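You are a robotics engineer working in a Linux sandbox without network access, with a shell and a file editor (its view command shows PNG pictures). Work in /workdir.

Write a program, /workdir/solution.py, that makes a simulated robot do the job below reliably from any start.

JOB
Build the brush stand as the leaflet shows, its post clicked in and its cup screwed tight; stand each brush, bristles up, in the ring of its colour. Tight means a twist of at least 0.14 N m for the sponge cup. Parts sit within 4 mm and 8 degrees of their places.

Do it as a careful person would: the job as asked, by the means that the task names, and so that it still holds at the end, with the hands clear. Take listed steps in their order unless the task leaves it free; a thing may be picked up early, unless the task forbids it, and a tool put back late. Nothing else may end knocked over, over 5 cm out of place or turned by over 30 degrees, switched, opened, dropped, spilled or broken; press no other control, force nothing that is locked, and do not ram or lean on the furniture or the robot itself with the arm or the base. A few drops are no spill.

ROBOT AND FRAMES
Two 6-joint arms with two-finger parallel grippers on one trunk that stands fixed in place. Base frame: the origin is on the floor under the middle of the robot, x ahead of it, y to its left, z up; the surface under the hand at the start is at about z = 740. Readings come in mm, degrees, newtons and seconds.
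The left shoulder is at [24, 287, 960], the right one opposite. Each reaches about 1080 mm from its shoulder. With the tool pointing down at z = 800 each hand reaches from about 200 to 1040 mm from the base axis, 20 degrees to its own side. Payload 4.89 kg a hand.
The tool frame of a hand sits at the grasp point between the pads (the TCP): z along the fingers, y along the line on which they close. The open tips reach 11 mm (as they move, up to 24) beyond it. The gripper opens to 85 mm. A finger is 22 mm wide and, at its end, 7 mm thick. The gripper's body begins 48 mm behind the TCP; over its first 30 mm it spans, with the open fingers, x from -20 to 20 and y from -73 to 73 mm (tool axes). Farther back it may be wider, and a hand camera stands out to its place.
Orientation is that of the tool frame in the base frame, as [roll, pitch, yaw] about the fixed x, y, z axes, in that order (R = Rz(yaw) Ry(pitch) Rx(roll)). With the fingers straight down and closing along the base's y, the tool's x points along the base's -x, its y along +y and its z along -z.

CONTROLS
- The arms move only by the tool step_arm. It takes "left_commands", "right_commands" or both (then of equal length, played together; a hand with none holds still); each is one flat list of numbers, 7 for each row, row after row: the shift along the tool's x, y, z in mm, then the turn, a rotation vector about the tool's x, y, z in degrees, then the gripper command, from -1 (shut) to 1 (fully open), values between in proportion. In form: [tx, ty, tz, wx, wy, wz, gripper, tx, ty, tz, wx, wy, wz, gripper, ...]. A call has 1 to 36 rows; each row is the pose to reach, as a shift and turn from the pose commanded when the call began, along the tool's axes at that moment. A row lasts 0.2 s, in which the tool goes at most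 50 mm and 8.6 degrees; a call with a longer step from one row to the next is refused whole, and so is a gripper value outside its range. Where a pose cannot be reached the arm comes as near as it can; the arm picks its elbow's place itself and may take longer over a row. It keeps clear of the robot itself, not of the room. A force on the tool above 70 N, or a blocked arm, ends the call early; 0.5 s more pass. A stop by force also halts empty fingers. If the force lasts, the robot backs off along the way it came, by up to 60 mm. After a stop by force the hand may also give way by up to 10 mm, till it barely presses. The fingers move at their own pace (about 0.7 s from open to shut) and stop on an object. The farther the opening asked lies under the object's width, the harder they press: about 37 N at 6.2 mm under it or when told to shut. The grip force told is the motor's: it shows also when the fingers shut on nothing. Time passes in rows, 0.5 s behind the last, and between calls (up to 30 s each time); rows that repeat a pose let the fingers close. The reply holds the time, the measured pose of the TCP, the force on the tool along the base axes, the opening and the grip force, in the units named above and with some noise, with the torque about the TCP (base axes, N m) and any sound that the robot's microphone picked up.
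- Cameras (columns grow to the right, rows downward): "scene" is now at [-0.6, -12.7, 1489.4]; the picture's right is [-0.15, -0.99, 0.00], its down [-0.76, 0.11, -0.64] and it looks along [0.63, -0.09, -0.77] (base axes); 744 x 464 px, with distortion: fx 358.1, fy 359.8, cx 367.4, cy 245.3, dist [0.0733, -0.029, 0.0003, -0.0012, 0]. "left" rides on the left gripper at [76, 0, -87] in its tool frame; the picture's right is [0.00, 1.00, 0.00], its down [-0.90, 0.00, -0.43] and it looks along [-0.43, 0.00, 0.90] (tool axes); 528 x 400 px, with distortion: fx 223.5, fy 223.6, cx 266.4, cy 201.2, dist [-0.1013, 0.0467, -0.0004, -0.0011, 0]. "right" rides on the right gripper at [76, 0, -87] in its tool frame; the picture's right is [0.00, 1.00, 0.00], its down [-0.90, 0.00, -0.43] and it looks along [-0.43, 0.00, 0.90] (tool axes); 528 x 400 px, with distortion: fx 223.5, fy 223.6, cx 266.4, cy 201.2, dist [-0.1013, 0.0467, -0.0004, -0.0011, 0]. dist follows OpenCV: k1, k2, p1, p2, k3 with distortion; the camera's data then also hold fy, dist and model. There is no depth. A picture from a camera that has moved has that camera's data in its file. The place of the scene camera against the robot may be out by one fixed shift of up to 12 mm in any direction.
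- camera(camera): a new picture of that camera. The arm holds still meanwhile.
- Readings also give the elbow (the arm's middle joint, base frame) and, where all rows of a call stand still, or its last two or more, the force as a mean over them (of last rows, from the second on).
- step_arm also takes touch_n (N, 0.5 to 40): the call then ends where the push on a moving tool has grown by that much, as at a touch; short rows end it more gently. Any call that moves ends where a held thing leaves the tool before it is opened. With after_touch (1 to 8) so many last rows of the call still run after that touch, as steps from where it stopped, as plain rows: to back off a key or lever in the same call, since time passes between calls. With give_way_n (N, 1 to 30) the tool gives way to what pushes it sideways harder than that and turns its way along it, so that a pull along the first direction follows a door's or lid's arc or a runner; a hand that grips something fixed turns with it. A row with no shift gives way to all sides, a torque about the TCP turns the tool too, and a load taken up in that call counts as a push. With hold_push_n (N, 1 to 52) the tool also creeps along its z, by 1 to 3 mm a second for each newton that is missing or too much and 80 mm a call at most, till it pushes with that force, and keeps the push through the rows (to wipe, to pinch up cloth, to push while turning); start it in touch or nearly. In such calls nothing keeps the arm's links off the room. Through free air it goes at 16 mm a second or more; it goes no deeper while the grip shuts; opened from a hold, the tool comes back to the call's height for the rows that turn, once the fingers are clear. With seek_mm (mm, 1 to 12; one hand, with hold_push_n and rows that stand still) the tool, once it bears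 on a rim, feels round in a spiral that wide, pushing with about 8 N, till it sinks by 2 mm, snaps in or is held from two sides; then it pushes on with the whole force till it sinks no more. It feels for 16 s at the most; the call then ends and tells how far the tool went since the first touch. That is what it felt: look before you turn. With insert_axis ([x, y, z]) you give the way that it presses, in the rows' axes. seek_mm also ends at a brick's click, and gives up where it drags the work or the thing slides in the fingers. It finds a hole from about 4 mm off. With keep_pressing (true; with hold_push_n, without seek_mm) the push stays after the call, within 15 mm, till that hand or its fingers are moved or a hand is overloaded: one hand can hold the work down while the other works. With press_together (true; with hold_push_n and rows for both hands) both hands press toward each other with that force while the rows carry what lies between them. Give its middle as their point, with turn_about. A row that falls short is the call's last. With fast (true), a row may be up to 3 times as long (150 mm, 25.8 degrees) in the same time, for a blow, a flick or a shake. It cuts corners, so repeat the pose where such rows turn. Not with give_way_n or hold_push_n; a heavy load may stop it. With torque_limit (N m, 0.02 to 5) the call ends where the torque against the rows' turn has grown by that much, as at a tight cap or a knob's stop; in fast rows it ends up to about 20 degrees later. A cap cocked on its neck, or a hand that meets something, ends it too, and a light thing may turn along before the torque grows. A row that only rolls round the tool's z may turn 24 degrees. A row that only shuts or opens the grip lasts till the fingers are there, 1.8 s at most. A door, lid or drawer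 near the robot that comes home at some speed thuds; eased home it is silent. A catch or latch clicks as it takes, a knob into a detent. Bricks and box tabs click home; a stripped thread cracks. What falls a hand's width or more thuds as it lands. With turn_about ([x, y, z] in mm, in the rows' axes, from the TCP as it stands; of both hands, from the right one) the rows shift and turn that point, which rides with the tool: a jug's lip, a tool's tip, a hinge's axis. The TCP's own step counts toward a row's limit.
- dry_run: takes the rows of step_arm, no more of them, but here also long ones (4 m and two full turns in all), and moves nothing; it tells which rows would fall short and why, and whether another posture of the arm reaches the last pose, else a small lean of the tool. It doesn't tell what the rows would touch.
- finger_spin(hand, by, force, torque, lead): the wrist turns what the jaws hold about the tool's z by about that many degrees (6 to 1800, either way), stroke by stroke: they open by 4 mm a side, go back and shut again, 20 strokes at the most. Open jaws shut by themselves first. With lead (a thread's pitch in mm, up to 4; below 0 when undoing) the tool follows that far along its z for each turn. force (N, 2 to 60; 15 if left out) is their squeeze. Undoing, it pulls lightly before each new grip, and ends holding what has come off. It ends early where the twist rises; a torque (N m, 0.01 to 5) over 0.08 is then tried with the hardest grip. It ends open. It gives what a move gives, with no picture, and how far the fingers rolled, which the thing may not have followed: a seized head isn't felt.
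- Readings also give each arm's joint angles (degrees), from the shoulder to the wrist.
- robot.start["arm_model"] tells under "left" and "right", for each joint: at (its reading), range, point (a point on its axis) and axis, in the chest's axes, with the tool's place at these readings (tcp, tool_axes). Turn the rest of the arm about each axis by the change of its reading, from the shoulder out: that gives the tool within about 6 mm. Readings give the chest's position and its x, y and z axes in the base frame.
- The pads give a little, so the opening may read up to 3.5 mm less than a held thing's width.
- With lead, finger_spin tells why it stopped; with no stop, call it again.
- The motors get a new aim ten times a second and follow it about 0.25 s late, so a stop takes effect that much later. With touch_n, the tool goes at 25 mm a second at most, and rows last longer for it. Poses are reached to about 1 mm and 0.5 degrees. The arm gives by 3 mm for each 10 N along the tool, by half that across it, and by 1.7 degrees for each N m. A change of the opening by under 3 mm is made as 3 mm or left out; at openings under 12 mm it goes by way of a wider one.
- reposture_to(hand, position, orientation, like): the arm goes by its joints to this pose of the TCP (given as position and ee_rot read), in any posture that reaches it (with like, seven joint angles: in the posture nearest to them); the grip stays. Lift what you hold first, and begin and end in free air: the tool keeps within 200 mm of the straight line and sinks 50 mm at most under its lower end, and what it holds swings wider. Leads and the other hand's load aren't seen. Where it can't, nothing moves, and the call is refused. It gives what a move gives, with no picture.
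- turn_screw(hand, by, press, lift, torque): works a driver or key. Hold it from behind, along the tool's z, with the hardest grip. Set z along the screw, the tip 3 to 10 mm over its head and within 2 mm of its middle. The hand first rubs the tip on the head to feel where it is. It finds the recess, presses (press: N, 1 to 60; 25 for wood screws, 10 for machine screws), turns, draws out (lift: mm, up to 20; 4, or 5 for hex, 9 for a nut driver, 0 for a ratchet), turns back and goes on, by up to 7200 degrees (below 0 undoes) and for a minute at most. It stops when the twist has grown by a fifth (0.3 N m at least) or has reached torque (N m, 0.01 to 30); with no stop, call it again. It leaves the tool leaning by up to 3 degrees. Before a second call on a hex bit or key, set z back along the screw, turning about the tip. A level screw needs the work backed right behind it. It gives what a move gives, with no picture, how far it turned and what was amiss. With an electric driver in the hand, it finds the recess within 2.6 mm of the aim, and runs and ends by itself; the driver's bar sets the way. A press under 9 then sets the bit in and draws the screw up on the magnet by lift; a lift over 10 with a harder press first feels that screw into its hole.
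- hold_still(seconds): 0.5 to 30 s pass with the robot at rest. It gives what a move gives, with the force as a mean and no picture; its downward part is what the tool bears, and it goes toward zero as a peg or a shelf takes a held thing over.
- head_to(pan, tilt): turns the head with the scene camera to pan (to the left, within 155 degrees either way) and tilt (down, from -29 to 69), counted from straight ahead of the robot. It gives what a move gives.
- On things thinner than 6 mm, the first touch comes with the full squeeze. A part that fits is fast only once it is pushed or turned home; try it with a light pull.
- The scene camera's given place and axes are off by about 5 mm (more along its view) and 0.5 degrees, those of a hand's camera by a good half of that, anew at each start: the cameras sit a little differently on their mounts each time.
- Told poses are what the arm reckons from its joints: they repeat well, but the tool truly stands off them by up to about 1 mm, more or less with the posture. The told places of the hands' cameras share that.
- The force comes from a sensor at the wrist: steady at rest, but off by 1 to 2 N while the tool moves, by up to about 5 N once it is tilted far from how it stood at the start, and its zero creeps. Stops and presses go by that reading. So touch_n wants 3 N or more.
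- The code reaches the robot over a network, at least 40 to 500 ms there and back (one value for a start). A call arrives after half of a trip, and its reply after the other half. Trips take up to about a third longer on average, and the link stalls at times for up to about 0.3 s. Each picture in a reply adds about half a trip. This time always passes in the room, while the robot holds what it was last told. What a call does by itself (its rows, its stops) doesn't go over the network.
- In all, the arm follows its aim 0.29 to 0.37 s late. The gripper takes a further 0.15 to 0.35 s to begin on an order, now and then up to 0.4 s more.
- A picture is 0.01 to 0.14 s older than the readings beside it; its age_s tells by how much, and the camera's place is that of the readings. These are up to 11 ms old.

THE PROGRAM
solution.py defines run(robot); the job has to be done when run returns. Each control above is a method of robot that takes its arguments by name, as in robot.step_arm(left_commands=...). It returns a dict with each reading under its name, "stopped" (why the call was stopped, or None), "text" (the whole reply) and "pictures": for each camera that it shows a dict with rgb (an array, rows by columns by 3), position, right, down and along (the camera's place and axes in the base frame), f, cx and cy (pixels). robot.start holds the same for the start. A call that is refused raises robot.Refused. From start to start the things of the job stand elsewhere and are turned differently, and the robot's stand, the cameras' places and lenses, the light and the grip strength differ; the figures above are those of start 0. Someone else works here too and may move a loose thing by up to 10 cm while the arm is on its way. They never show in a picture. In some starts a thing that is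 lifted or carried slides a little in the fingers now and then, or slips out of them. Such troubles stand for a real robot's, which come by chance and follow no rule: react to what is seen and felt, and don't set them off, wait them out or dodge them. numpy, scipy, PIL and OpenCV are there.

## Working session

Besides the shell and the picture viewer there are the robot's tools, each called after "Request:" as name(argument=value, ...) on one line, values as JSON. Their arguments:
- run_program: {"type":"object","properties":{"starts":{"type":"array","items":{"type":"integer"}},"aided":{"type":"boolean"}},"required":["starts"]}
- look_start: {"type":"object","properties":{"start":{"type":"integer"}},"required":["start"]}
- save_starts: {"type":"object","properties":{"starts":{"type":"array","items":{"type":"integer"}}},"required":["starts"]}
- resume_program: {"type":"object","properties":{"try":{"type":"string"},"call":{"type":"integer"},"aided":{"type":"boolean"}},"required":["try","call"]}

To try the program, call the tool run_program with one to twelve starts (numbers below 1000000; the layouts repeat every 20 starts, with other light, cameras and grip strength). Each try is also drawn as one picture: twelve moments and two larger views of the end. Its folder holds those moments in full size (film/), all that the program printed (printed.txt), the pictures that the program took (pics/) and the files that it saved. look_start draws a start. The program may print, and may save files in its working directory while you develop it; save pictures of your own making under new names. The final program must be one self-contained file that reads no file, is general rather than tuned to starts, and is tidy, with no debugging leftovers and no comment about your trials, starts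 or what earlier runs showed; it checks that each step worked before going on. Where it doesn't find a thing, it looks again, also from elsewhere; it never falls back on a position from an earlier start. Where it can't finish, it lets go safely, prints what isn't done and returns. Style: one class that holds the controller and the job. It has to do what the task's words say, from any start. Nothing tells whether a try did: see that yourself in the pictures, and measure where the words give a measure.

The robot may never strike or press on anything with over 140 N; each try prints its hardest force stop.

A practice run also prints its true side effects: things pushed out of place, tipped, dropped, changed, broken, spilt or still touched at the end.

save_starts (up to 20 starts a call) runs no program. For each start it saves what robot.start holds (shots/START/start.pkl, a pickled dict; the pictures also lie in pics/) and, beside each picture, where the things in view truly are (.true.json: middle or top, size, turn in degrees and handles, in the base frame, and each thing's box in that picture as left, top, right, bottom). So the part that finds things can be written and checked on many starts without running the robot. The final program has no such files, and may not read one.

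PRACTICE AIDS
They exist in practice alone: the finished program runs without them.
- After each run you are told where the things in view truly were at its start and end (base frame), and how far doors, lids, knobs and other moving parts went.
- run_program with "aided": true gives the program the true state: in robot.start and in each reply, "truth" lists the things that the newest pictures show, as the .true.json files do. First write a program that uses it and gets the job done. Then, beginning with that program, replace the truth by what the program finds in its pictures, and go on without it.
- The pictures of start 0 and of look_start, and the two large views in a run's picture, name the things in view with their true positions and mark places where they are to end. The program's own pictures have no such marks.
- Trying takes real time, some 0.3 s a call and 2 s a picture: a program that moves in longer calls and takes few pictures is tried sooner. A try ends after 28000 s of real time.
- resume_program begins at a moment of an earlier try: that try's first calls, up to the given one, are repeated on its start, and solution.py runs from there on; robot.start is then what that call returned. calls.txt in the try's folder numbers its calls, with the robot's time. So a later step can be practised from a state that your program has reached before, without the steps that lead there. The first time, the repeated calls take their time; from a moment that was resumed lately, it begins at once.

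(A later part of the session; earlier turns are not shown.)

```bash
cd /workdir && cat src/a_head.py
```

```text
"""Builds the brush stand and stands each brush in the ring of its colour.

Lengths are in mm, angles in degrees, forces in N. A pose is a 4 x 4 matrix in
the base frame. A thing's own frame has its origin in the middle of its
underside and z along its axis.
"""
from contextlib import suppress
from functools import lru_cache
from itertools import product
from types import SimpleNamespace

import cv2
import numpy as np
from scipy.optimize import least_squares, linear_sum_assignment, minimize
from scipy.spatial.transform import Rotation

HANDS = ("left", "right")
OTHER = {"left": "right", "right": "left"}
SIDE = {"left": 1, "right": -1}
X, Y, Z = np.eye(3)
DOWN = np.diag([-1.0, 1.0, -1.0])

# The parts in the leaflet's order. Heights of each one's underside over the foot's: at its
# place, where it first meets the stand, and up to where it may come to a stop on its way in.
PARTS = {
    "post": (6.0, 22.0, 15.0), "black sleeve": (22.0, 127.5, 60.0), "disc": (58.0, 127.5, 66.0),
    "gold sleeve": (78.0, 127.5, 90.0), "cup": (118.5, 127.5, 124.5), "egg": (137.0, 146.0, 142.0),
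}
BRUSH_HEIGHTS = (6.0, 64.5, 16.0)
BRUSH_ORDER = ("purple", "green", "yellow", "red", "teal", "pink", "white", "orange", "blue")
# The post's tip meets the gripper's palm before this sleeve is down; it slides the rest.
SLIDE = {"black sleeve": 20.0}
# The pitch of the cup's thread, and the twist in N m that leaves it safely tight.
PITCH, TIGHT = 0.8, 0.2
# How deep the post stands in the parts board, and the opening that holds the soft egg.
POST_SLOT, EGG_GRIP = 12.0, 25.0

# Brushes in the order of their rings, anticlockwise from the back:
# the handle's diameter and length, the whole length, the head's radius.
BRUSHES = {
    "purple": (16.0, 102, 159, 13.5), "yellow": (11.0, 100, 144, 4.5),
    "red": (14.5, 100, 163, 13.0), "teal": (11.0, 102, 149, 5.5),
    "pink": (16.0, 101, 173, 17.0), "white": (13.0, 103, 167, 10.0),
    "orange": (11.0, 97, 139, 4.5), "blue": (14.0, 103, 163, 11.0),
    "green": (11.0, 100, 139, 4.0),
}
RING_CIRCLE = 60.0
BLOCK_HOLES = [(x, y, 6.0) for x in (-75, 0, 75) for y in (-60, 0, 60)]

# Colours against the table's white: hue, its tolerance, then the ranges of
# chroma and of lightness, both as logarithms.
COLOURS = {
    "mint": (155, 40, 0.07, 0.45, -1.3, 9), "wood": (52, 28, 0.11, 0.42, -1.1, 9),
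    "gold": (62, 26, 0.36, 9, -9, 9), "brass": (68, 26, 0.17, 9, -9, 9),
    "black": (0, 180, -9, 0.40, -9, -0.85), "white": (0, 180, -9, 0.24, -0.85, 9),
    "rose": (-20, 14, 0.33, 9, -1.1, 9), "crimson": (-10, 16, 0.42, 9, -9, 9),
    "purple": (-62, 24, 0.27, 9, -1.4, 9), "yellow": (72, 17, 0.40, 9, -1.3, 9),
    "red": (-7, 13, 0.50, 9, -9, 9), "teal": (183, 24, 0.24, 9, -1.5, 9),
    "pink": (-22, 16, 0.20, 0.72, -1.0, 9), "orange": (36, 17, 0.40, 9, -1.3, 9),
    "blue": (240, 25, 0.28, 9, -1.5, 9), "green": (130, 28, 0.25, 9, -1.6, 9),
}

# Straight edges of the open gripper's outline, on its +y side (tool frame).
GRIPPER_EDGES = np.array([
    [[11.07, 46, 7.09], [11.07, 51, 7.09]], [[-3, 42.1, 9.49], [8, 42.1, 9.49]],
    [[-9.84, 42.11, -26], [-9.84, 42.11, 1]], [[16.88, 25, -54.5], [16.88, 33, -45.14]],
    [[11.45, 9, -49.5], [11.45, 14, -49.5]], [[12.86, 72.79, -42], [12.86, 72.02, -48]],
    [[8.23, 54.97, -13], [8.23, 54.98, -23]], [[8.39, 60, -32.5], [8.39, 64, -34.04]],
])
OPEN = 85.0
TABLE = 740.0
WRIST = 242.0
READY = 65.0
LYING_LEANS = (45, 55, 35, 65, -55, -65)


# ---------------------------------------------------------------- geometry

def turn(axis, degrees):
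    return Rotation.from_rotvec(np.asarray(axis, float) * np.radians(degrees)).as_matrix()


def pose(place=(0, 0, 0), axes=None):
    matrix = np.eye(4)
    matrix[:3, 3] = place
    if axes is not None:
        matrix[:3, :3] = axes
    return matrix


def inverse(frame):
    return pose(-frame[:3, :3].T @ frame[:3, 3], frame[:3, :3].T)


def carry(frame, points):
    return np.asarray(points, float) @ frame[:3, :3].T + frame[:3, 3]


def shifted(frame, by):
    return pose(frame[:3, 3] + by, frame[:3, :3])


def nudged(frame, change, about=(0, 0, 0)):
    """The pose after a shift and a turn about a point, all in its own axes."""
    axes = turn(change[3:], 1)
    return frame @ pose(np.asarray(change[:3]) + about - axes @ about, axes)


def wrap(degrees):
    return (degrees + 180.0) % 360.0 - 180.0


def yaw_of(frame):
    return np.degrees(np.arctan2(-frame[0, 1], frame[1, 1]))


def tilt_of(frame):
    return np.degrees(np.arccos(np.clip(frame[2, 2], -1, 1)))


def lies(frame):
    return tilt_of(frame) > 20


def gap(one, other):
    return float(np.linalg.norm(one[:3, 3] - other[:3, 3]))


def angle_between(one, other):
    return np.degrees(np.arccos(np.clip((np.sum(one[:3, :3] * other[:3, :3]) - 1) / 2, -1, 1)))


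def raised(frame, height):
    return shifted(frame, (height - frame[2, 3]) * Z)


def backed_off(tool, by):
    return shifted(tool, -by * tool[:3, 2])


def tool_axes(yaw, lean=0.0, roll=0.0):
    """Fingers down; with a positive lean the camera's side of the hand is low."""
    return turn(Z, yaw) @ turn(Y, -lean) @ turn(X, roll) @ DOWN


def heading(hand, tool):
    """The direction in which the arm reaches out for a pose."""
    x, y, _ = carry(tool, -WRIST * Z) - (60, 420 * SIDE[hand], 0)
    return np.degrees(np.arctan2(y, x) + SIDE[hand] * np.arcsin(133 / max(np.hypot(x, y), 133)))


def tool_angles(hand, tool, wrist=0.0):
    """Yaw, lean and roll; the yaw is the one that turns the wrist by about `wrist`."""
    yaw, pitch, roll = Rotation.from_matrix(tool[:3, :3] @ DOWN).as_euler("ZYX", degrees=True)
    middle = heading(hand, tool) + wrist
    return np.array([middle + wrap(yaw - middle), -pitch, roll])


def straight_path(hand, start, target, step, swing, wrist=0.0):
    """Poses along a line, gentle at both ends, that keep the wrist within its range."""
    first = tool_angles(hand, start, wrist)
    change = tool_angles(hand, target) - first
    if abs(wrap(change[0])) < 10:
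        change[0] = wrap(change[0])
    count = int(np.ceil(max(gap(start, target) / step, np.linalg.norm(change) / swing, 1)))
    shares = np.append((np.arange(count) + 0.5) / count, 1.0)
    return [pose(start[:3, 3] + share * (target - start)[:3, 3],
                 tool_axes(*(first + share * change))) for share in shares]


def facing(point, distance, yaw, lean):
    """The tool's pose in which its camera has a free view of a point."""
    axes = tool_axes(yaw, lean)
    return pose(point - axes @ (76 - 0.17 * distance, 0, distance - 87), axes)


CAMERA_MOUNT = pose((76, 0, -87), np.array([[0, 1, 0], [-0.9026, 0, -0.4305],
                                            [-0.4305, 0, 0.9026]]).T)


# ------------------------------------------------------------------ shapes

def lathe(profile, grow=0.0, at=(0, 0), sides=24):
    """Points on a round body, given as (height, radius) pairs."""
    heights, radii = np.array(profile, float).T
    if len(heights) > 1:
        heights[[0, -1]] += (-grow, grow)
    angle = np.linspace(0, 2 * np.pi, sides, endpoint=False)
    return np.vstack([np.column_stack([at[0] + (r + grow) * np.cos(angle),
                                       at[1] + (r + grow) * np.sin(angle),
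                                       np.full(sides, z)]) for z, r in zip(heights, radii)])


def brick(low, high, grow=0.0):
    return np.array([(x, y, z) for x in (low[0] - grow, high[0] + grow)
                     for y in (low[1] - grow, high[1] + grow)
                     for z in (low[2] - grow, high[2] + grow)], float)


def plate(height, grow=0.0):
    """The outline that foot and disc share: round, with a flat at the front."""
    points = lathe([(0, 86), (height, 86)], grow, sides=72)
    points[:, 0] = np.maximum(points[:, 0], -78 - grow)
    return points


def piece(colour, shape, *size, weight=1.0, band=3.5, **more):
    """A convex part of a thing in one colour, and the band round it that is not."""
    return SimpleNamespace(colour=colour, weight=weight, points=shape(*size, **more),
                           halo=shape(*size, grow=band, **more))


def ring_place(colour):
    return turn(Z, 40 * list(BRUSHES).index(colour)) @ (RING_CIRCLE * X)


def make_shapes():
    """For each thing: its pieces as seen, its bulk as stacked cylinders, the width and height
    of its grip, its tilts when lying, and the turn after which it is alike again."""
    def thing(pieces, bulk=(), width=0.0, grip=0.0, tilts=(), alike=15, leans=(0,), seen=0.3):
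        points = np.vstack([one.points for one in pieces])
        skin = [lathe([(z, radius) for z in np.linspace(low, high, 2 + int(high - low) // 15)],
                      sides=8 + int(radius) // 2) for low, high, radius in bulk]
        skin = np.vstack(skin or [points])
        return SimpleNamespace(pieces=pieces, points=points, outlines=[pieces[0].points], bulk=bulk,
                               skin=skin, length=skin[:, 2].max(), width=width, grip=grip,
                               tilts=tilts, alike=alike, leans=leans, seen=seen)

    def box(colour, low, high):
        return thing([piece(colour, brick, low, high, band=8)], alike=180)

    def rings(colour_of, height, extra, **more):
        return [piece(colour_of(colour), lathe, [(height, size[0] / 2 + extra)],
                      at=ring_place(colour), **more) for colour, size in BRUSHES.items()]

    egg = [(0, 8.5), (6, 15.6), (16, 19.4), (28, 18.7), (42, 12.4), (54, 3.5)]
    shapes = {
        "table": box("white", (-2000, -2000, -50), (2000, 2000, 0)),
        "leaflet": box("white", (0, -260, -20), (150, 260, 335)),
        "board": box("laden wood", (-140, -105, 0), (140, 105, 16)),
        "block": box("crimson", (-104.5, -87.5, 0), (104.5, 87.5, 36)),
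        "foot": thing([piece("mint", plate, 22)] + rings(lambda _: "hollow", 22, 3.3, weight=0.06),
                      [(0, 22, 86)], alike=360),
        "post": thing([piece("gold", brick, (-4.5, -7, 0), (4.5, 7, 107)),
                       piece("brass", lathe, [(111, 2.5), (121, 2.5)], weight=0.2, band=2.5)],
                      [(0, 109, 7), (109, 121, 2.5)], 14, 80, (90,), 180),
        "black sleeve": thing([piece("black", lathe, [(0, 13.5), (36, 13.5)])],
                              [(0, 36, 13.5)], 27, 31, (90,)),
        "disc": thing([piece("black", plate, 6.5, weight=0.5)]
                      + rings(lambda colour: colour, 6.5, 8.4, weight=0.2, band=7),
                      [(0, 6.5, 86), (6.5, 20, 16)], 32, 21.5, (), 360),
        "gold sleeve": thing([piece("gold", lathe, [(0, 13.5), (40, 13.5)])],
                             [(0, 40, 13.5)], 27, 28, (90,)),
        "cup": thing([piece("gold", lathe, [(0, 14), (17, 20.3), (27, 20.3)])],
                     [(0, 14, 14), (14, 27, 20.5)], 41, 23, (69,)),
        "egg": thing([piece("rose", lathe, egg)], [(0, 5, 14), (5, 36, 19.5), (36, 54, 13)],
                     39, 26, (77, 95, 114)),
    }
    shapes["cup"].outlines = [lathe([(0, 14), (16, 14)]), lathe([(16, 20.3), (27, 20.3)])]
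    for colour, (width, handle, length, head) in BRUSHES.items():
        radius, neck, waist = width / 2, min(132, length - 10), 0.75 * head
        shapes[colour] = thing(
            [piece(colour, lathe, [(0, 0.72 * radius), (72, radius), (handle, 0.95 * radius)]),
             piece("brass", lathe, [(handle, radius), (neck, waist)], weight=0.4),
             piece("black", lathe, [(neck, waist), ((neck + length) / 2, 0.9 * head)], weight=0.4)],
            [(0, 116, radius), (116, neck + 4, max(radius, waist)), (neck + 4, length, head)],
            width, 85, (88,), leans=(45, 35, 55, 25, 0), seen=0.15)
    return shapes


SHAPES = make_shapes()


def knuckle_depth(opening):
    """Where the fingers' joints lie along the tool's z."""
    return np.sqrt(57.5 ** 2 - (opening / 2 - 5.7) ** 2) - 77.5


def tip_depth(opening):
    return knuckle_depth(opening) + 44.5


def gripper_parts(opening):
    """The gripper as convex prisms: an outline in y and z, and half a thickness."""
    pad, joint = opening / 2, knuckle_depth(opening)
    crank = np.interp(opening, (0, 45, 85), (-65, -77, -89))
    side = [
        ([(pad, joint + 7), (pad, joint + 44.5), (pad + 7, joint + 44.5), (pad + 13, joint + 34),
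          (pad + 14, joint + 7)], 11),
        ([(pad + 1, joint + 7), (pad + 14, joint + 7), (pad + 32, joint - 2),
          (pad + 30, joint - 12), (pad + 1, joint - 6)], 13.5),
        ([(pad + 1, joint + 3), (pad + 14, joint - 2), (20, -80), (6, -75)], 19.5),
        ([(pad + 19, joint - 4), (pad + 32, joint - 3), (70, crank), (54, crank)], 13.5),
    ]
    mirrored = [([(-y, z) for y, z in outline], half) for outline, half in side]
    body = [([(-20, -48), (20, -48), (38, -64), (-38, -64)], 20),
            ([(-22, -62), (22, -62), (38, -80), (-38, -80)], 32)]
    return side + mirrored + body


@lru_cache(maxsize=None)
def gripper_balls(opening):
    """The hand, its camera and the wrist as balls: x, y, z, radius."""
    balls = [(82, 0, -98, 24), (62, 0, -125, 14), (0, 0, -WRIST, 65)]
    balls += [(0, 0, z, 42) for z in (-110, -140, -170, -200)]
    for outline, half in gripper_parts(opening):
        for start, end in zip(outline, outline[1:] + outline[:1]):
            steps = int(np.hypot(*np.subtract(end, start)) / 8) + 1
            balls += [(x, y, z, 0) for y, z in np.linspace(start, end, steps, endpoint=False)
                      for x in np.linspace(-half, half, 2 + int(half / 6))]
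    return np.array(balls, float)


def arm_balls(hand, tool, opening):
    """The hand and the joints of the wrist, as balls in the base frame."""
    balls = gripper_balls(round(opening))
    across = turn(Z, heading(hand, tool)) @ Y
    ahead = np.cross(tool[:3, 2], across)
    joint = carry(tool, -WRIST * Z) - 100 * ahead / np.linalg.norm(ahead)
    return np.vstack([np.column_stack([carry(tool, balls[:, :3]), balls[:, 3]])]
                     + [np.append(joint + SIDE[hand] * out * across, 62) for out in (0, 65, 130)])


def distance_to(name, frame, points):
    """How far points lie outside a thing; negative inside it."""
    def outside(*beyond):
        beyond = np.array(beyond)
        return np.linalg.norm(np.maximum(beyond, 0), axis=0) + np.minimum(beyond.max(0), 0)

    shape, local = SHAPES[name], carry(inverse(frame), points)
    if not shape.bulk:
        return outside(*np.maximum(shape.skin.min(0) - local, local - shape.skin.max(0)).T)
    out, up = np.hypot(local[:, 0], local[:, 1]), local[:, 2]
    return np.min([outside(out - radius, np.maximum(low - up, up - high))
                   for low, high, radius in shape.bulk], 0)


def room_for(balls, things):
    """The least distance of some balls from each thing that is within 20 mm."""
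    rooms = [20.0]
    for name, frame in things.items():
        skin, reach = carry(frame, SHAPES[name].skin), balls[:, 3:] + 20
        near = balls[((balls[:, :3] > skin.min(0) - reach)
                      & (balls[:, :3] < skin.max(0) + reach)).all(1)]
        if len(near):
            rooms.append((distance_to(name, frame, near[:, :3]) - near[:, 3]).min())
    return np.array(rooms)


def crowding(hand, tools, opening, things):
    """A cost for passing close to things with the hand at these poses."""
    rooms = room_for(np.vstack([arm_balls(hand, tool, opening) for tool in tools]), things)
    return np.exp(-rooms / 3).sum() if rooms.min() > 0.8 else np.inf


def grasp_depth(name, frame, lean):
    """How far beyond the TCP a thing is held, so that the fingers stay off what it rests on."""
    shape = SHAPES[name]
    tool = frame @ pose(shape.grip * Z, tool_axes(0, lean))
    lowest = carry(tool, [(x, 0, tip_depth(shape.width)) for x in (-11, 11)])[:, 2].min()
    floor = carry(frame, shape.points)[:, 2].min()
    return max(15.0 if name in BRUSHES else 10.0, (lowest - floor - 2.0) / min(tool[2, 2], -0.1))


def ways_to_hold(hand, name, frame, yaws, lean, depth, things):
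    """The free ways for a hand to come to a thing at a pose, and to leave with it or without."""
    shape, ways = SHAPES[name], []
    others = {other: at for other, at in things.items() if other != name}
    for yaw in yaws:
        tool = backed_off(frame @ pose(shape.grip * Z, tool_axes(yaw, lean)), depth)
        wrist = abs(wrap(tool_angles(hand, tool)[0] - heading(hand, tool)))
        if wrist > 160 or tool[2, 2] > -0.3:
            continue
        shut = [shifted(tool, up * Z) for up in (20, 40, 65, 90, 120)]
        apart = [backed_off(tool, by) for by in (0, 20, 40)]
        apart += [shifted(backed_off(tool, READY), up * Z) for up in (0, 30, 60)]
        cost = 0.0005 * wrist + crowding(hand, shut, shape.width, others)
        if cost < np.inf:
            more, opening = min((crowding(hand, apart, opening, {**others, name: frame}), opening)
                                for opening in (shape.width + 12, shape.width + 24))
            if more < np.inf:
                ways.append(SimpleNamespace(cost=cost + more, yaw=yaw, tool=tool, opening=opening,
                                            grasp=inverse(frame) @ tool, in_reach=None))
    return ways


def between_pads(name, held):
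    """A thing's pose in the tool frame once the pads have centred and squared it."""
    grip = SHAPES[name].grip * Z
    axes = turn(X, np.degrees(np.arctan(held[1, 2] / held[2, 2]))) @ held[:3, :3]
    if name == "post":
        axes = axes @ turn(Z, -np.degrees(np.arctan(axes[1, 0] / axes[1, 1])))
    return pose(carry(held, grip) * (1, 0, 1) - axes @ grip, axes)
```

```bash
cd /workdir && cat src/b_see.py
```

```text
# ------------------------------------------------------------------ seeing

def project(view, points):
    local = (np.asarray(points, float) - view.frame[:3, 3]) @ view.frame[:3, :3]
    depth = np.maximum(local[..., 2], 5.0)
    x, y = local[..., 0] / depth, local[..., 1] / depth
    k1, k2, p1, p2 = view.dist[:4]
    square = np.minimum(x * x + y * y, 2.5)
    scale = 1 + square * (k1 + k2 * square + 2 * (p1 * y + p2 * x) / np.maximum(square, 1e-9))
    bent = np.stack([x * scale + p2 * square, y * scale + p1 * square], -1)
    return (bent * view.focal + view.centre).astype(np.float32)


def sample(image, pixels):
    """Values at a 2-D array of pixel places; zero outside the picture."""
    return cv2.remap(image, pixels.astype(np.float32), None, cv2.INTER_LINEAR)


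def ground(middle, reach, step, height):
    """A level grid of points round a place."""
    x, y = np.meshgrid(np.arange(-reach[0], reach[0], step) + middle[0],
                       np.arange(-reach[1], reach[1], step) + middle[1], indexing="ij")
    return np.stack([x, y, np.full_like(x, height)], -1)


def without(view, bodies):
    """The view with what lies behind some convex bodies marked as unseen."""
    hidden = np.zeros(view.seen.shape, np.uint8)
    for points in bodies:
        if carry(inverse(view.frame), points)[:, 2].min() > 5:
            hull = cv2.convexHull(np.clip(project(view, points), -3000, 3000))
            cv2.fillConvexPoly(hidden, hull.round().astype(np.int32), 1)
    seen = view.seen * (1 - cv2.dilate(hidden, np.ones((3, 3), np.uint8)))
    return SimpleNamespace(**{**vars(view), "seen": seen, "sums": {}})


def make_view(picture, mount_error=np.zeros(6), hands=()):
    """A picture with its camera; `hands` are (pose, opening) pairs that hide the scene."""
    left, _, right = np.linalg.svd(np.array([picture[k] for k in ("right", "down", "along")]).T)
    view = SimpleNamespace(
        frame=nudged(pose(picture["position"], left @ right), mount_error),
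        focal=np.array([picture["f"], picture.get("fy", picture["f"])]),
        centre=np.array([picture["cx"], picture["cy"]]), dist=picture.get("dist", np.zeros(5)),
        rgb=cv2.GaussianBlur(picture["rgb"].astype(np.float32), (0, 0), 0.6),
        seen=np.ones(picture["rgb"].shape[:2], np.float32), maps={})
    table = sample(view.rgb, project(view, ground((560, 0), (260, 650), 8.0, TABLE))).reshape(-1, 3)
    pale = table[(table.min(1) > 0.74 * table.max(1)) & (table.min(1) > 70)]
    if len(pale) < 30:
        pale = view.rgb[::4, ::4].reshape(-1, 3)
    view.white = np.median(pale[pale.sum(1) >= np.percentile(pale.sum(1), 55)], 0)
    level = np.log((view.rgb + 4) / (view.white + 4))
    warm, yellow = level[..., 0] - level[..., 1], level[..., 1] - level[..., 2]
    view.hue, view.chroma = np.degrees(np.arctan2(yellow, warm)), np.hypot(warm, yellow)
    view.light = level.mean(2)
    return without(view, [carry(tool, [(x, y, z) for y, z in outline for x in (-half, half)])
                          for tool, opening in hands for outline, half in gripper_parts(opening)])


def colour_map(view, colour):
    """How much each pixel has of a colour, from 0 to 1."""
    def above(value, limit, blur):
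        return np.clip(0.5 + (value - limit) / blur, 0, 1)

    if colour not in view.maps:
        if colour == "hollow":
            around = cv2.morphologyEx(view.light, cv2.MORPH_CLOSE, np.ones((35, 35), np.uint8))
            share = above(around - view.light, 0.2, 0.2)
        elif colour == "laden wood":
            share = np.max([colour_map(view, one) for one in ("wood", "black", "gold")], 0)
        else:
            hue, spread, dull, vivid, dark, bright = COLOURS[colour]
            share = (above(view.chroma, dull, 0.5 * abs(dull) if dull < 0.25 else 0.12)
                     * above(vivid, view.chroma, 0.12)
                     * above(view.light, dark, 0.3) * above(bright, view.light, 0.3))
            if spread < 180:
                share = share * above(spread, abs(wrap(view.hue - hue)), 10)
        view.maps[colour] = share.astype(np.float32)
    return view.maps[colour]


def covered(view, colour, points):
    """The amount of a colour and the visible area within the outline of some points."""
    if colour not in view.sums:
        both = np.dstack([colour_map(view, colour) * view.seen, view.seen])
        view.sums[colour] = np.cumsum(both, 1) - both / 2
    hull = cv2.convexHull(project(view, points))[:, 0]
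    hull = np.roll(hull, -hull[:, 1].argmin(), 0)
    last = hull[:, 1].argmax()
    down, up = hull[:last + 1], np.vstack([hull[:1], hull[:last - 1:-1]])
    step = (hull[last, 1] - hull[0, 1]) / 24
    rows = hull[0, 1] + step * (np.arange(24) + 0.5)
    ends = np.empty((2, 24, 2), np.float32)
    ends[0, :, 0] = np.interp(rows, down[:, 1], down[:, 0])
    ends[1, :, 0] = np.interp(rows, up[:, 1], up[:, 0])
    ends[..., 0] = np.clip(ends[..., 0], 0, view.seen.shape[1] - 1)
    ends[..., 1] = rows
    sums = sample(view.sums[colour], ends)
    return abs((sums[0] - sums[1]).sum(0)) * step


def likeness(views, name, frame):
    """How well a thing at a pose explains the pictures: near 1 if well, near 0 if not."""
    total = weights = 0.0
    for one in SHAPES[name].pieces:
        points, halo = carry(frame, one.points), carry(frame, one.halo)
        inside, band = np.zeros(2), np.zeros(2)
        for view in views:
            if (points[0] - view.frame[:3, 3]) @ view.frame[:3, 2] > 20:
                within = covered(view, one.colour, points)
                inside += within
                band += covered(view, one.colour, halo) - within
        weight = one.weight * inside[1] / (inside[1] + 15)
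        total += weight * (inside[0] / (inside[1] + 15) - band[0] / (band[1] + 5))
        weights += weight
    return total / max(weights, 0.5)


def find_edges(view, pixels, normals, reach, colour=None):
    """The strongest step along each normal, and whether it is a clear one."""
    offsets = np.arange(-reach - 1, reach + 1.01, 0.25)
    lines = pixels[:, None] + offsets[:, None] * normals[:, None]
    shades = sample(view.rgb, lines)
    steps = np.linalg.norm(shades[:, 8:] - shades[:, :-8], axis=2)
    merit, offsets = steps / (steps.max(1, keepdims=True) + 10), offsets[4:-4]
    if colour:
        share = sample(colour_map(view, colour), lines)
        merit = merit + 1.5 * (share[:, :-8] - share[:, 8:])
    best = (merit - 0.3 * (offsets / reach) ** 2).argmax(1)
    near = steps * (abs(offsets - offsets[best][:, None]) < 1.3)
    peak = np.clip(near - 0.7 * near.max(1, keepdims=True), 0, None) + 1e-9
    found = (peak * offsets).sum(1) / peak.sum(1)
    clear = (near.max(1) > 14) & (sample(view.seen, lines[:, ::2]).min(1) > 0.5)
    return pixels + found[:, None] * normals, clear


def outline(view, body, frame):
    """Points along the outline of a convex body (own frame), and its normals in the picture."""
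    pixels = project(view, carry(frame, body))
    order = cv2.convexHull(pixels, returnPoints=False)[:, 0]
    order = np.append(order, order[0])
    sides = np.diff(pixels[order], axis=0)
    walked = np.append(0, np.cumsum(np.linalg.norm(sides, axis=1) + 1e-6))
    stops = np.linspace(0, walked[-1], int(np.clip(walked[-1] / 4, 8, 70)), endpoint=False)
    side = np.searchsorted(walked, stops, "right") - 1
    points = np.column_stack([np.interp(stops, walked, c) for c in body[order].T])
    return points, sides[side, ::-1] * (1, -1) / np.diff(walked)[side, None]


def outline_edges(view, name, frame, reach):
    """Points of a thing's outline with the edges seen next to them."""
    matches = []
    for one in SHAPES[name].pieces:
        points, normals = outline(view, one.points, frame)
        pixels = project(view, carry(frame, points))
        edges, clear = find_edges(view, pixels, normals, reach, one.colour)
        matches.append((points[clear], normals[clear], edges[clear]))
    return [np.vstack(column) for column in zip(*matches)]


def edge_share(view, name, frame, within=1.7):
    """How much of a thing's visible outline is seen as an edge; this holds in shadow too."""
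    bodies, found, visible = SHAPES[name].outlines, 0.0, 5.0
    for body in bodies:
        points, normals = outline(view, body, frame)
        pixels = project(view, carry(frame, points))
        edges, clear = find_edges(view, pixels, normals, 5)
        seen = sample(view.seen, pixels[None])[0]
        for other in bodies:
            if other is not body:
                hull = cv2.convexHull(project(view, carry(frame, other)))
                seen *= [cv2.pointPolygonTest(hull, at, True) < -0.5 for at in pixels.tolist()]
        off = np.linalg.norm(edges - pixels, axis=1)
        found += np.sum(seen * clear * np.where(off < within, 1, -0.4))
        visible += seen.sum()
    return found / visible


def evidence(views, name, frame):
    """How well colours and edges together bear out a thing at a pose."""
    edges = np.mean([edge_share(view, name, frame, 1.1) for view in views])
    return likeness(views, name, frame) + edges


def refine(views, name, place, spread, reaches=(4, 2.5, 2)):
    """Fits place(values) to the edges seen; `spread` says how far each value may stray.

    Blur makes outlines look wider or narrower, so their growth is fitted along."""
    spread = np.append(spread, 0.5)
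    values = np.zeros(len(spread))
    for reach in reaches:
        matches = [outline_edges(view, name, place(values[:-1]), reach) for view in views]

        def misfit(trial):
            frame = place(trial[:-1])
            off = np.concatenate([((project(view, carry(frame, points)) - edges) * normals).sum(1)
                                  for view, (points, normals, edges) in zip(views, matches)])
            off, scale = off + trial[-1], 0.25 * reach
            robust = np.sign(off) * np.sqrt(np.log1p((off / scale) ** 2)) * scale
            return np.append(robust, trial / spread)

        steps = 0.03 * np.eye(len(values))
        values = least_squares(misfit, values, max_nfev=12, jac=lambda at: np.column_stack(
            [(misfit(at + step) - misfit(at - step)) / 0.06 for step in steps])).x
    return place(values[:-1])


def climb(views, name, place, steps):
    """Searches round place(0) for the pose with the best likeness."""
    start = np.vstack([np.zeros(len(steps)), np.diag(steps)])
    best = minimize(lambda values: -likeness(views, name, place(values)), start[0],
                    method="Nelder-Mead",
                    options={"initial_simplex": start, "xatol": 0.3, "fatol": 0.004, "maxfev": 130})
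    return -best.fun, place(best.x)


def middle_of(name):
    return Z * SHAPES[name].length / 2


def level_moves(name, frame):
    """place(x, y, yaw, z, roll, pitch): a thing moved in the base frame, about its middle."""
    middle = carry(frame, middle_of(name))

    def place(values):
        x, y, yaw, z, roll, pitch = np.append(values, np.zeros(6 - len(values)))
        return nudged(pose(middle), np.array([x, y, z, roll, pitch, yaw])) @ shifted(frame, -middle)
    return place


def grip_moves(name, tool, held):
    """place(along, pitch, across, spin): a held thing moved between the pads."""
    grip = tool @ held @ pose(SHAPES[name].grip * Z)
    hinge = held[1, :3]

    def place(values):
        along, pitch, across, spin = np.append(values, np.zeros(4 - len(values)))
        slid = pose(across * np.cross(hinge, Z) + along * Z, turn(hinge, pitch) @ turn(Z, spin))
        return grip @ slid @ pose(-SHAPES[name].grip * Z)
    return place


def near_side(view, frame, radius, heights):
    """A narrow band of points up the side of a long thing that faces the camera (own frame)."""
    towards = (inverse(frame) @ view.frame)[:3, 3] * (1, 1, 0)
    towards /= np.linalg.norm(towards)
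    line = radius * towards + np.linspace(-2, 2, 9)[:, None] * np.cross(Z, towards)
    return line + np.asarray(heights, float)[:, None, None] * Z


def shades(view, frame, radius, heights):
    """The colours along such a band, as logarithms."""
    points = carry(frame, near_side(view, frame, radius, heights))
    return np.log(sample(view.rgb, project(view, points)).mean(1) + 12)


def rise_of_marks(view, name, frame, before):
    """How far a held brush's ferrule has shifted since `before`, a view and pose of it."""
    heights = np.arange(-26, 26.1, 0.25)
    marks = [np.linalg.norm(np.gradient(shades(*seen, SHAPES[name].width / 2, 116 + heights),
                                        axis=0), axis=1) for seen in ((view, frame), before)]
    now, then = (np.sqrt(one) - np.sqrt(one).mean() for one in marks)
    match = np.correlate(now, then, "same")
    return heights[np.where(abs(heights + 4) < 14, match, -np.inf).argmax()]


def swing_of_tip(view, name, place):
    """How far a long thing at place(0) has swung about the pads, from where its end is seen."""
    frame, heights = place(0), np.arange(-20, 20.1, 0.25)
    radius = 3.5 if name == "post" else 0.3 * SHAPES[name].width
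    colours = shades(view, frame, radius, heights)
    colours -= 0.6 * colours.mean(1, keepdims=True)
    steps = np.linalg.norm(colours[12:] - colours[:-12], axis=1)
    last = np.flatnonzero(steps >= min(0.11, steps.max()))[-1]
    end = heights[6:-6][np.where(np.arange(len(steps)) > last - 12, steps, 0).argmax()]
    tip, seen = near_side(view, frame, radius, [0, end])[:, 4]
    rows = project(view, [carry(frame, tip), carry(place(1), tip), carry(frame, seen)])[:, 1]
    return np.clip((rows[2] - rows[0]) / (rows[1] - rows[0]), -12, 12)


def fit_held(view, name, place, before):
    """Two poses of a held thing: one slid only along its axis, and one that has swung too."""
    if name in BRUSHES:
        along = rise_of_marks(view, name, place([0]), before)
    else:
        along = max(np.arange(-20, 8.1, 0.5), key=lambda by: evidence([view], name, place([by])))
    if SHAPES[name].length > 100:
        swung = place([along, swing_of_tip(view, name, lambda by: place([along, by]))])
    else:
        swung = refine([view], name, lambda values: place(values + (along, 0, 0, 0)),
                       (3, 4, 1.5, 0.3), (7, 4, 2.5, 2))
    return place([along]), swung


def resting(name, spot, floor, yaw=0.0, tilt=0.0):
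    """The pose of a thing whose middle is over a spot and that touches the floor."""
    axes = turn(Z, yaw) @ turn(Y, tilt)
    lowest = (SHAPES[name].points @ axes[2]).min() if tilt else POST_SLOT * (name == "post")
    return pose(np.append(spot[:2] - (axes @ middle_of(name))[:2], floor - lowest), axes)


def levelled(name, frame):
    """The same lying thing, with its y axis level."""
    middle, (x, y, _) = carry(frame, middle_of(name)), frame[:3, 2]
    axes = turn(Z, np.degrees(np.arctan2(y, x))) @ turn(Y, tilt_of(frame))
    return pose(middle - axes @ middle_of(name), axes)


def yaws_of(name, tilt):
    return range(0, (360 if tilt else SHAPES[name].alike) - 5, 12)


def fit_resting(views, name, spot, floor, tilt=0.0):
    """The likeness and pose of a thing that rests near a spot, standing or lying."""
    yaws = yaws_of(name, tilt)
    turns = len(yaws) > 1
    for _ in range(1 + turns):
        frame = max((resting(name, spot, floor, yaw, tilt) for yaw in yaws),
                    key=lambda trial: likeness(views, name, trial))
        score, frame = climb(views, name, level_moves(name, frame), (5, 5, 6)[:2 + turns])
        spot = carry(frame, middle_of(name))
    return score, frame


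def fit_closely(views, name, spot, floor):
    """The evidence and pose of a loose thing near a spot, out of all the ways it may rest."""
    shape, fits = SHAPES[name], []
    for tilt, yaw in product(shape.tilts, range(0, 360, 45)):
        frame = resting(name, spot, floor, yaw, tilt)
        fits.append(climb(views, name, level_moves(name, frame), (4, 4, 15)))
    frames = [refine(views, name, level_moves(name, frame), (5, 5, 8))
              for _, frame in sorted(fits, key=lambda fit: -fit[0])[:4]]
    if name not in BRUSHES:
        frame = fit_resting(views, name, spot, floor)[1]
        frames.append(refine(views, name, level_moves(name, frame), (5, 5, 3)))
    score, frame = max(((evidence(views, name, frame) - 0.08 * lies(frame), frame)
                        for frame in frames), key=lambda fit: fit[0])
    if lies(frame):
        frame = levelled(name, refine(views, name, level_moves(name, frame), (5, 5, 8, 1, 5, 5)))
    return score, frame


def patches(views, name, tilt, height, middle, reach):
    """Spots where the pictures, seen from above, agree on a thing's colour and outline."""
    main = SHAPES[name].pieces[0]
    width = np.ptp(main.points, axis=0)[:2].min()
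    step = max(2.0, width / 35)
    grid = ground(middle, reach, step, height)
    share = seen = merit = 0.0
    for view in views:
        pixels = project(view, grid)
        seen = seen + sample(view.seen, pixels)
        share = share + sample(colour_map(view, main.colour) * view.seen, pixels)
    share = (share / (seen + 0.3)).astype(np.float32)
    for yaw in yaws_of(name, tilt):
        outline = carry(resting(name, np.zeros(2), 0, yaw, tilt), main.points)[:, 1::-1] / step
        half = int(abs(outline).max()) + 7
        inside = np.zeros((2 * half + 1,) * 2, np.float32)
        cv2.fillConvexPoly(inside, cv2.convexHull((outline + half).round().astype(np.int32)), 1)
        band = cv2.dilate(inside, cv2.getStructuringElement(cv2.MORPH_ELLIPSE, (11, 11))) - inside
        merit = np.maximum(merit, cv2.filter2D(share, -1, inside / inside.sum() - band / band.sum(),
                                               borderType=cv2.BORDER_CONSTANT))
    window = np.ones((2 * int(max(width, 30) / step / 2) + 1,) * 2, np.uint8)
    peaks = np.argwhere((merit == cv2.dilate(merit, window)) & (merit > max(0.12, merit.max() / 3)))
    return [grid[i, j] for i, j in sorted(peaks, key=lambda at: -merit[at[0], at[1]])[:4]]


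def mount_error(picture):
    """How a hand camera sits on its mount, from the open gripper's outline in its picture.

    Also gives the share of that outline which was found in place."""
    view = make_view(picture)
    grey = view.rgb.mean(2)
    along = np.linspace(0, 1, 8)[:, None, None]
    points = (GRIPPER_EDGES[:, 0] * (1 - along) + GRIPPER_EDGES[:, 1] * along).reshape(-1, 3)
    runs = np.tile(GRIPPER_EDGES[:, 1] - GRIPPER_EDGES[:, 0], (len(along), 1))
    points, runs = np.vstack([points, points * (1, -1, 1)]), np.vstack([runs, runs * (-1, 1, -1)])

    def pixels(error, shift=0.0):
        view.frame = nudged(CAMERA_MOUNT, error)
        return project(view, points + shift)

    error = np.zeros(6)
    normals = (pixels(error, 0.05 * runs) - pixels(error))[:, ::-1] * (1, -1)
    normals /= np.linalg.norm(normals, axis=1, keepdims=True)
    shifts = np.mgrid[-7:7.1:0.7, -7:7.1:0.7, -12:12.1:1].reshape(3, -1).T
    trials = pixels(error, -(shifts @ CAMERA_MOUNT[:3, :3].T)[:, None])
    contrast = sample(grey, trials + 2 * normals) - sample(grey, trials - 2 * normals)
    error[:3] = shifts[np.clip(contrast, -20, 60).sum(1).argmax()]
    view.maps["dark"] = np.clip(1 - grey / view.white.mean(), 0, 1)
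    for reach in (3, 2, 2):
        edges, clear = find_edges(view, pixels(error), normals, reach, "dark")

        def misfit(trial):
            off = ((pixels(trial) - edges) * normals).sum(1) * clear
            return np.append(off / 0.3, trial / (4, 4, 8, 0.35, 0.35, 0.35))

        error = least_squares(misfit, error, loss="cauchy", jac=lambda at: np.column_stack(
            [(misfit(at + step) - misfit(at - step)) / 0.04 for step in 0.02 * np.eye(6)])).x
    return error, np.mean(clear & (abs(misfit(error)[:-6]) < 1.5))
```

```bash
cd /workdir && sed -n 1,380p src/c_class.py
```

```text
# ------------------------------------------------------------------- robot

class BrushStand:
    """The controller and the job. A step that fails raises RuntimeError."""

    def __init__(self, robot):
        self.robot = robot
        self.state = dict(robot.start)
        self.aims = {hand: self.tool(hand) for hand in HANDS}
        self.openings = dict.fromkeys(HANDS, OPEN)
        self.mounts = {camera: np.zeros(6) for camera in HANDS + ("scene",)}
        self.poses = {"table": pose(TABLE * Z)}
        self.held = dict.fromkeys(HANDS)
        self.done = []
        self.clues = {}
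        self.screwed = 0.0
        self.post_popped = False

    # Moving

    def call(self, control, **arguments):
        try:
            reply = getattr(self.robot, control)(**arguments)
        except self.robot.Refused as refusal:
            raise RuntimeError(f"{control} was refused: {refusal}") from refusal
        self.state.update(reply)
        if "pop" in str(reply.get("heard")) and "post" in self.done:
            self.post_popped = True
        return reply

    def tool(self, hand):
        axes = Rotation.from_euler("xyz", self.state[hand + "_ee_rot"], degrees=True).as_matrix()
        return pose(self.state[hand + "_position"], axes)

    def path(self, hand, target, step, swing):
        wrist = SIDE[hand] * self.state[hand + "_joint angles"][-1]
        return straight_path(hand, self.aims[hand], target, step, swing, wrist / 2)

    def commands(self, hand, poses):
        rows, last = [], np.zeros(3)
        for frame in poses:
            step = inverse(self.aims[hand]) @ frame
            swing = Rotation.from_matrix(step[:3, :3]).as_rotvec(degrees=True)
            if np.linalg.norm(swing - last) > 180:
                swing *= 1 - 360 / np.linalg.norm(swing)
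            rows += [*step[:3, 3], *swing, 2 * self.openings[hand] / OPEN - 1]
            last = swing
        return {hand + "_commands": [float(value) for value in rows]}

    def play(self, hand, poses, **options):
        """Runs one call of rows and keeps track of the commanded pose."""
        reply = self.call("step_arm", **self.commands(hand, poses), **options)
        tool = self.tool(hand)
        on_aim = gap(tool, poses[-1]) < 0.9 and angle_between(tool, poses[-1]) < 0.6
        self.aims[hand] = poses[-1] if on_aim else tool
        if self.held[hand] and not self.still_holds(hand):
            raise RuntimeError(f"the {self.held[hand].name} left the fingers")
        return reply

    def move(self, hand, target, step=45.0, **options):
        """Moves in a straight line; tells whether the hand came through without a stop."""
        poses = self.path(hand, target, step, 7.4) + [target]
        while poses:
            far = [angle_between(self.aims[hand], frame) > 90 for frame in poses[:36]]
            count = (far + [True]).index(True)
            if self.play(hand, poses[:count], **options)["stopped"]:
                return False
            if gap(self.tool(hand), poses[count - 1]) > 10:
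                return False
            poses = poses[count:]
        return True

    def go(self, hand, target, step=45.0):
        """Moves through free air."""
        if gap(self.aims[hand], target) > 1 or angle_between(self.aims[hand], target) > 0.5:
            if not self.move(hand, target, step):
                raise RuntimeError(f"the {hand} hand was held up")

    def shift(self, hand, by, step=5.0, **options):
        return self.move(hand, shifted(self.aims[hand], by), step, **options)

    def load(self, hand):
        """The upward force on a hand at rest."""
        return self.call("hold_still", seconds=0.5)[hand + "_contact_force"][2]

    def unload(self, hand):
        """Moves up or down until the hand neither presses nor pulls."""
        for _ in range(4):
            force = self.load(hand)
            if abs(force + 0.5) < 2:
                return
            self.shift(hand, 0.35 * (force + 0.5) * Z)

    def travel(self, hand, target):
        """Goes up, across and down, as high as the things on the way require."""
        start, held = self.aims[hand], self.held[hand]
        lowest = max(start[2, 3], target[2, 3])
        opening = min(OPEN, max(self.openings[hand], self.state[hand + "_opening"]))
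        for height in np.arange(lowest, max(lowest + 1, 1150), 20):
            tools = straight_path(hand, raised(start, height), raised(target, height), 20, 10)
            balls = [arm_balls(hand, tool, opening) for tool in tools]
            if held:
                balls += [np.pad(carry(tool @ held.frame, SHAPES[held.name].skin), ((0, 0), (0, 1)))
                          for tool in tools]
            if room_for(np.vstack(balls), self.poses).min() > 17:
                break
        for corner in (raised(start, height), raised(target, height), target):
            self.go(hand, corner)

    def can_reach(self, hand, *targets):
        above = raised(targets[0], max(self.aims[hand][2, 3], targets[0][2, 3]))
        poses = self.path(hand, above, 250, 60) + list(targets)
        return "fall short" not in self.call("dry_run", **self.commands(hand, poses))["text"]

    def grip(self, hand, opening):
        self.openings[hand] = min(opening, OPEN)
        self.play(hand, [self.aims[hand]] * 2)

    def still_holds(self, hand):
        if self.held[hand].name == "egg":
            return self.state[hand + "_grasp_force"] > 0.8
        return self.state[hand + "_opening"] > 3

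    def feel(self, hand, reach):
        """Feels round for a hole with the held thing, then takes the push off again."""
        aim = self.aims[hand]
        self.play(hand, [aim] * 3, hold_push_n=8, seek_mm=reach,
                  insert_axis=[float(value) for value in -aim[2, :3]])
        self.unload(hand)

    def park(self, hand):
        """Takes a hand to its own side, from where it looks at the stand."""
        spot = self.poses["foot"][:3, 3] + (-30, SIDE[hand] * 400, 280)
        target = pose(spot, tool_axes(-SIDE[hand] * 85, 25))
        if gap(self.tool(hand), target) > 30:
            self.travel(hand, target)

    # Looking

    def view(self, camera, picture):
        hands = [(self.tool(hand), self.state[hand + "_opening"]) for hand in HANDS]
        return make_view(picture, self.mounts[camera], hands)

    def look(self, camera):
        return self.view(camera, self.call("camera", camera=camera)["pictures"][camera])

    def look_from(self, hand, targets):
        """Views from those of some poses that the hand can reach."""
        views = []
        for target in targets:
            if crowding(hand, [target], OPEN, self.poses) < 0.02 and self.can_reach(hand, target):
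                self.travel(hand, target)
                views.append(self.look(hand))
        return views

    def free_of(self, views, names):
        """The views with what these things and the held ones hide marked as unseen."""
        things = [(name, self.poses[name]) for name in names]
        things += [(held.name, self.tool(hand) @ held.frame)
                   for hand, held in self.held.items() if held]
        bodies = [carry(frame, one.points) for name, frame in things for one in SHAPES[name].pieces]
        return [without(view, bodies) for view in views]

    def calibrate(self, hand):
        """Finds how the hand's camera sits, with the pale table behind the open fingers."""
        picture, best = self.robot.start["pictures"][hand], 0.0
        for shift in ((-80, 80 * SIDE[hand], 30), (-60, 80 * SIDE[hand], 0), None):
            error, share = mount_error(picture)
            if share > best:
                self.mounts[hand], best = error, share
            if best > 0.7 or not shift:
                return
            self.shift(hand, shift, 45)
            picture = self.call("camera", camera=hand)["pictures"][hand]

    def floor(self, spot):
        """The height of what a thing would rest on at a spot."""
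        height = TABLE
        for name in ("board", "block", "foot") + ("disc",) * ("disc" in self.done):
            if name in self.poses:
                frame = self.poses[name]
                if distance_to(name, frame, [(spot[0], spot[1], frame[2, 3] + 3)])[0] < 6:
                    height = frame[2, 3] + SHAPES[name].pieces[0].points[:, 2].max()
        return height

    def sightings(self, views, name, middle, reach):
        """Where a thing may be: (likeness, name, pose) for each patch of its colour."""
        shape, found = SHAPES[name], []
        loose = bool(shape.width)
        for tilt in (0,) * (name not in BRUSHES) + shape.tilts:
            height = TABLE + ((16 if tilt else 26) if loose else shape.length / 2)
            for spot in patches(views, name, tilt, height, middle, reach):
                floor = self.floor(spot) if loose else TABLE
                sunk = 12 if name == "post" and not tilt else 0
                found.append(fit_resting(views, name, spot, floor - sunk, tilt))
        return [(score, name, frame) for score, frame in sorted(found, key=lambda one: -one[0])
                if score > shape.seen and self.unclaimed(name, frame)]

    def unclaimed(self, name, frame):
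        """Whether no other loose thing is known to be where this one would be."""
        centre = [carry(frame, middle_of(name))]
        return all(distance_to(other, self.poses[other], centre) > 3
                   for other in (*PARTS, *BRUSHES) if other in self.poses and SHAPES[name].width)

    def search(self, views, names, middle, reach):
        """Finds things in pictures, each at a place of its own; gives those not found."""
        missing = list(names)
        found = [one for name in names for one in self.sightings(views, name, middle, reach)]
        for _, name, frame in sorted(found, key=lambda one: -one[0]):
            if name in missing and self.unclaimed(name, frame):
                missing.remove(name)
                self.poses[name] = frame
        return missing

    def sweep(self, hand, spot):
        """Views from above, all round a spot."""
        self.openings[hand] = OPEN
        corners = ((-130, -110), (0, -110), (0, 110), (-130, 110))
        return self.look_from(hand, [pose((spot[0] + x, spot[1] + y, 990), tool_axes(0))
                                     for x, y in corners])

    def study(self, hand, name):
        """Looks at a loose thing from close by; False if it isn't near where it was seen."""
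        centre = carry(self.poses[name], middle_of(name))
        self.openings[hand] = OPEN
        views = []
        for distance in (215, 300):
            if len(views) < 2:
                views += self.look_from(hand, [facing(centre, distance, yaw, 15)
                                               for yaw in (-60, 0, 60)])
        del self.poses[name]
        views = self.free_of(views, self.done)
        if not views or self.search(views, [name], centre, (70, 70)):
            return False
        frame = self.poses[name]
        if lies(frame):
            frame = refine(views, name, level_moves(name, frame), (5, 5, 8, 1, 5, 5))
            self.poses[name] = levelled(name, frame)
            return True
        if name == "post":
            frame = pose(frame[:3, 3], self.poses["board"][:3, :3])
        spread = (5, 5, 3) if name == "disc" else (5, 5)
        self.poses[name] = refine(views, name, level_moves(name, frame), spread)
        return True

    def find(self, hand, name):
        """Looks for a loose thing round where it was last known to be, and then farther out."""
        self.poses.pop(name, None)
        middle = self.clues.get(name, self.poses["block" if name in BRUSHES else "board"])[:2, 3]
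        for shift in ((0, 0), (-150, -200), (-150, 200), (150, -200), (150, 200)):
            views = self.free_of(self.sweep(hand, middle + shift), self.done)
            found = self.sightings(views, name, middle + shift, (300, 280)) if views else []
            for _, _, self.poses[name] in found[:3]:
                if self.study(hand, name):
                    return True
        return False

    def measure(self, name, views, riders=()):
        """Fits a resting thing anew and moves along the things that stand in it.

        False if the last of the views doesn't show it there."""
        frame = self.poses[name]
        turns = name in ("foot", "disc") or lies(frame)
        score, near = climb(views[-1:], name, level_moves(name, frame), (3, 3, 3)[:2 + turns])
        if score < SHAPES[name].seen:
            return False
        if gap(near, frame) > 5:
            frame, views = near, views[-1:]
        frame = refine(views, name, level_moves(name, frame), (5, 5, 5)[:2 + turns])
        self.settle(name, frame, riders)
        return True

    def in_block(self):
        """The brushes that stand in the block."""
        return [name for name in BRUSHES if name in self.poses and not lies(self.poses[name])
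                and distance_to("block", self.poses["block"], self.poses[name][None, :3, 3])[0] < 0]

    def confirm(self, name, views):
        """Measures a thing that the hand is coming to. How far away a standing brush is,
        its block tells better than its outline."""
        if name not in self.in_block():
            return self.measure(name, views)
        view, frame = views[-1], self.poses[name]
        across = view.frame[:3, 0] * (1, 1, 0)
        score, near = climb([view], name, lambda by: shifted(frame, by * across), (2,))
        if score > SHAPES[name].seen and gap(near, frame) < 4:
            self.poses[name] = near
            return True
        return max(edge_share(view, name, shifted(frame, by * across)) for by in (-1, 0, 1)) > 0.33

    def locate(self, name, views, riders=()):
        """Finds a large thing exactly, near where it was, and moves along what stands in it."""
        before = self.poses[name]
        middle = carry(before, middle_of(name))
        spots = patches(views, name, 0, middle[2], middle, (220, 220)) if views else []
        score, frame = max((fit_resting(views, name, spot, before[2, 3]) for spot in spots),
                           key=lambda fit: fit[0], default=(0, None))
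        if score < SHAPES[name].seen:
            raise RuntimeError(f"the {name} was not found")
        self.settle(name, refine(views, name, level_moves(name, frame), (5, 5, 5)), riders)

    def settle(self, name, frame, riders):
        for rider in riders:
            self.poses[rider] = frame @ inverse(self.poses[name]) @ self.poses[rider]
        self.poses[name] = frame

    def overview(self):
        """Finds the foot, the board and the block roughly, with the head's camera."""
        view = self.view("scene", self.robot.start["pictures"]["scene"])
        for pan in (0, 20, -20, None):
            if not self.search([view], ["foot"], (580, 0), (300, 600)):
                if not self.search([view], ["board", "block"], self.poses["foot"][:2, 3], (230, 450)):
                    return
            if pan is None:
                raise RuntimeError("the foot, the board or the block is not in view")
            for hand in HANDS:
                self.go(hand, pose((450, SIDE[hand] * 560, 1080), tool_axes(0)))
            self.call("head_to", pan=pan, tilt=50)
            view = self.look("scene")

    def stand(self):
        """The part by which the stand is measured, and its other parts so far."""
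        name = "disc" if "disc" in self.done else "foot"
        return name, [other for other in ["foot"] + self.done if other != name]

    def find_stand(self, hand):
        name, riders = self.stand()
        top = carry(self.poses[name], 22 * Z)
        views = self.look_from(hand, [facing(top, 290, SIDE[hand] * yaw, 10) for yaw in (-40, 20)])
        self.locate(name, self.free_of(views, []), riders)

    def follow_stand(self, view):
        """Measures where the stand is now; False if it isn't about where it was."""
        name, riders = self.stand()
        return self.measure(name, self.free_of([view], set(riders) - {"foot"}), riders)

    def find_brushes(self, hand):
        """Finds the block, and which brush stands in which hole; gives how well each is seen."""
        top = carry(self.poses["block"], 60 * Z)
        views = self.look_from(hand, [facing(top, 300, yaw, 25) for yaw in (-20, 35, 80)])
        self.locate("block", views)
        holes = [pose(hole) for hole in carry(self.poses["block"], BLOCK_HOLES)]
        names = [name for name in BRUSHES if name not in self.done]
        scores = np.array([[likeness(views, name, hole) for hole in holes] for name in names])
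        rows, chosen = linear_sum_assignment(-scores)
        self.poses.update({name: holes[hole] for name, hole in zip(names, chosen)})
        return dict(zip(names, scores[rows, chosen]))

    def find_parts(self, hand):
        """Finds the board, and the loose parts on it and round it."""
        middle = self.poses["board"][:3, 3]
        views = self.sweep(hand, middle)
        self.locate("board", views)
        names = [name for name in PARTS if name not in self.done]
        for name in names:
            self.poses.pop(name, None)
        if "disc" in names:
            names.remove("disc")
            self.search(views, ["disc"], middle, (300, 280))
        self.search(self.free_of(views, {"disc", *self.done} & set(self.poses)), names, middle,
                    (300, 280))

    def survey(self):
        for hand in HANDS:
            self.calibrate(hand)
        self.overview()
        self.poses["leaflet"] = pose(self.poses["foot"][:3, 3] + 160 * X, turn(Y, 35))
        self.park("left")
        self.find_brushes("right")
        self.park("right")
        self.find_stand("left")
        self.poses["leaflet"] = self.poses["foot"] @ pose(168 * X, turn(Y, 35))
        self.find_parts("left")

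    def check_stand(self, hand, view):
        """Measures the stand under a held thing. The disc hides it from that hand's camera,
        and the other hand's tells only if it has moved a good way."""
        hidden, before = self.held[hand].name == "disc", dict(self.poses)
        if not self.follow_stand(self.look(OTHER[hand]) if hidden else view):
```

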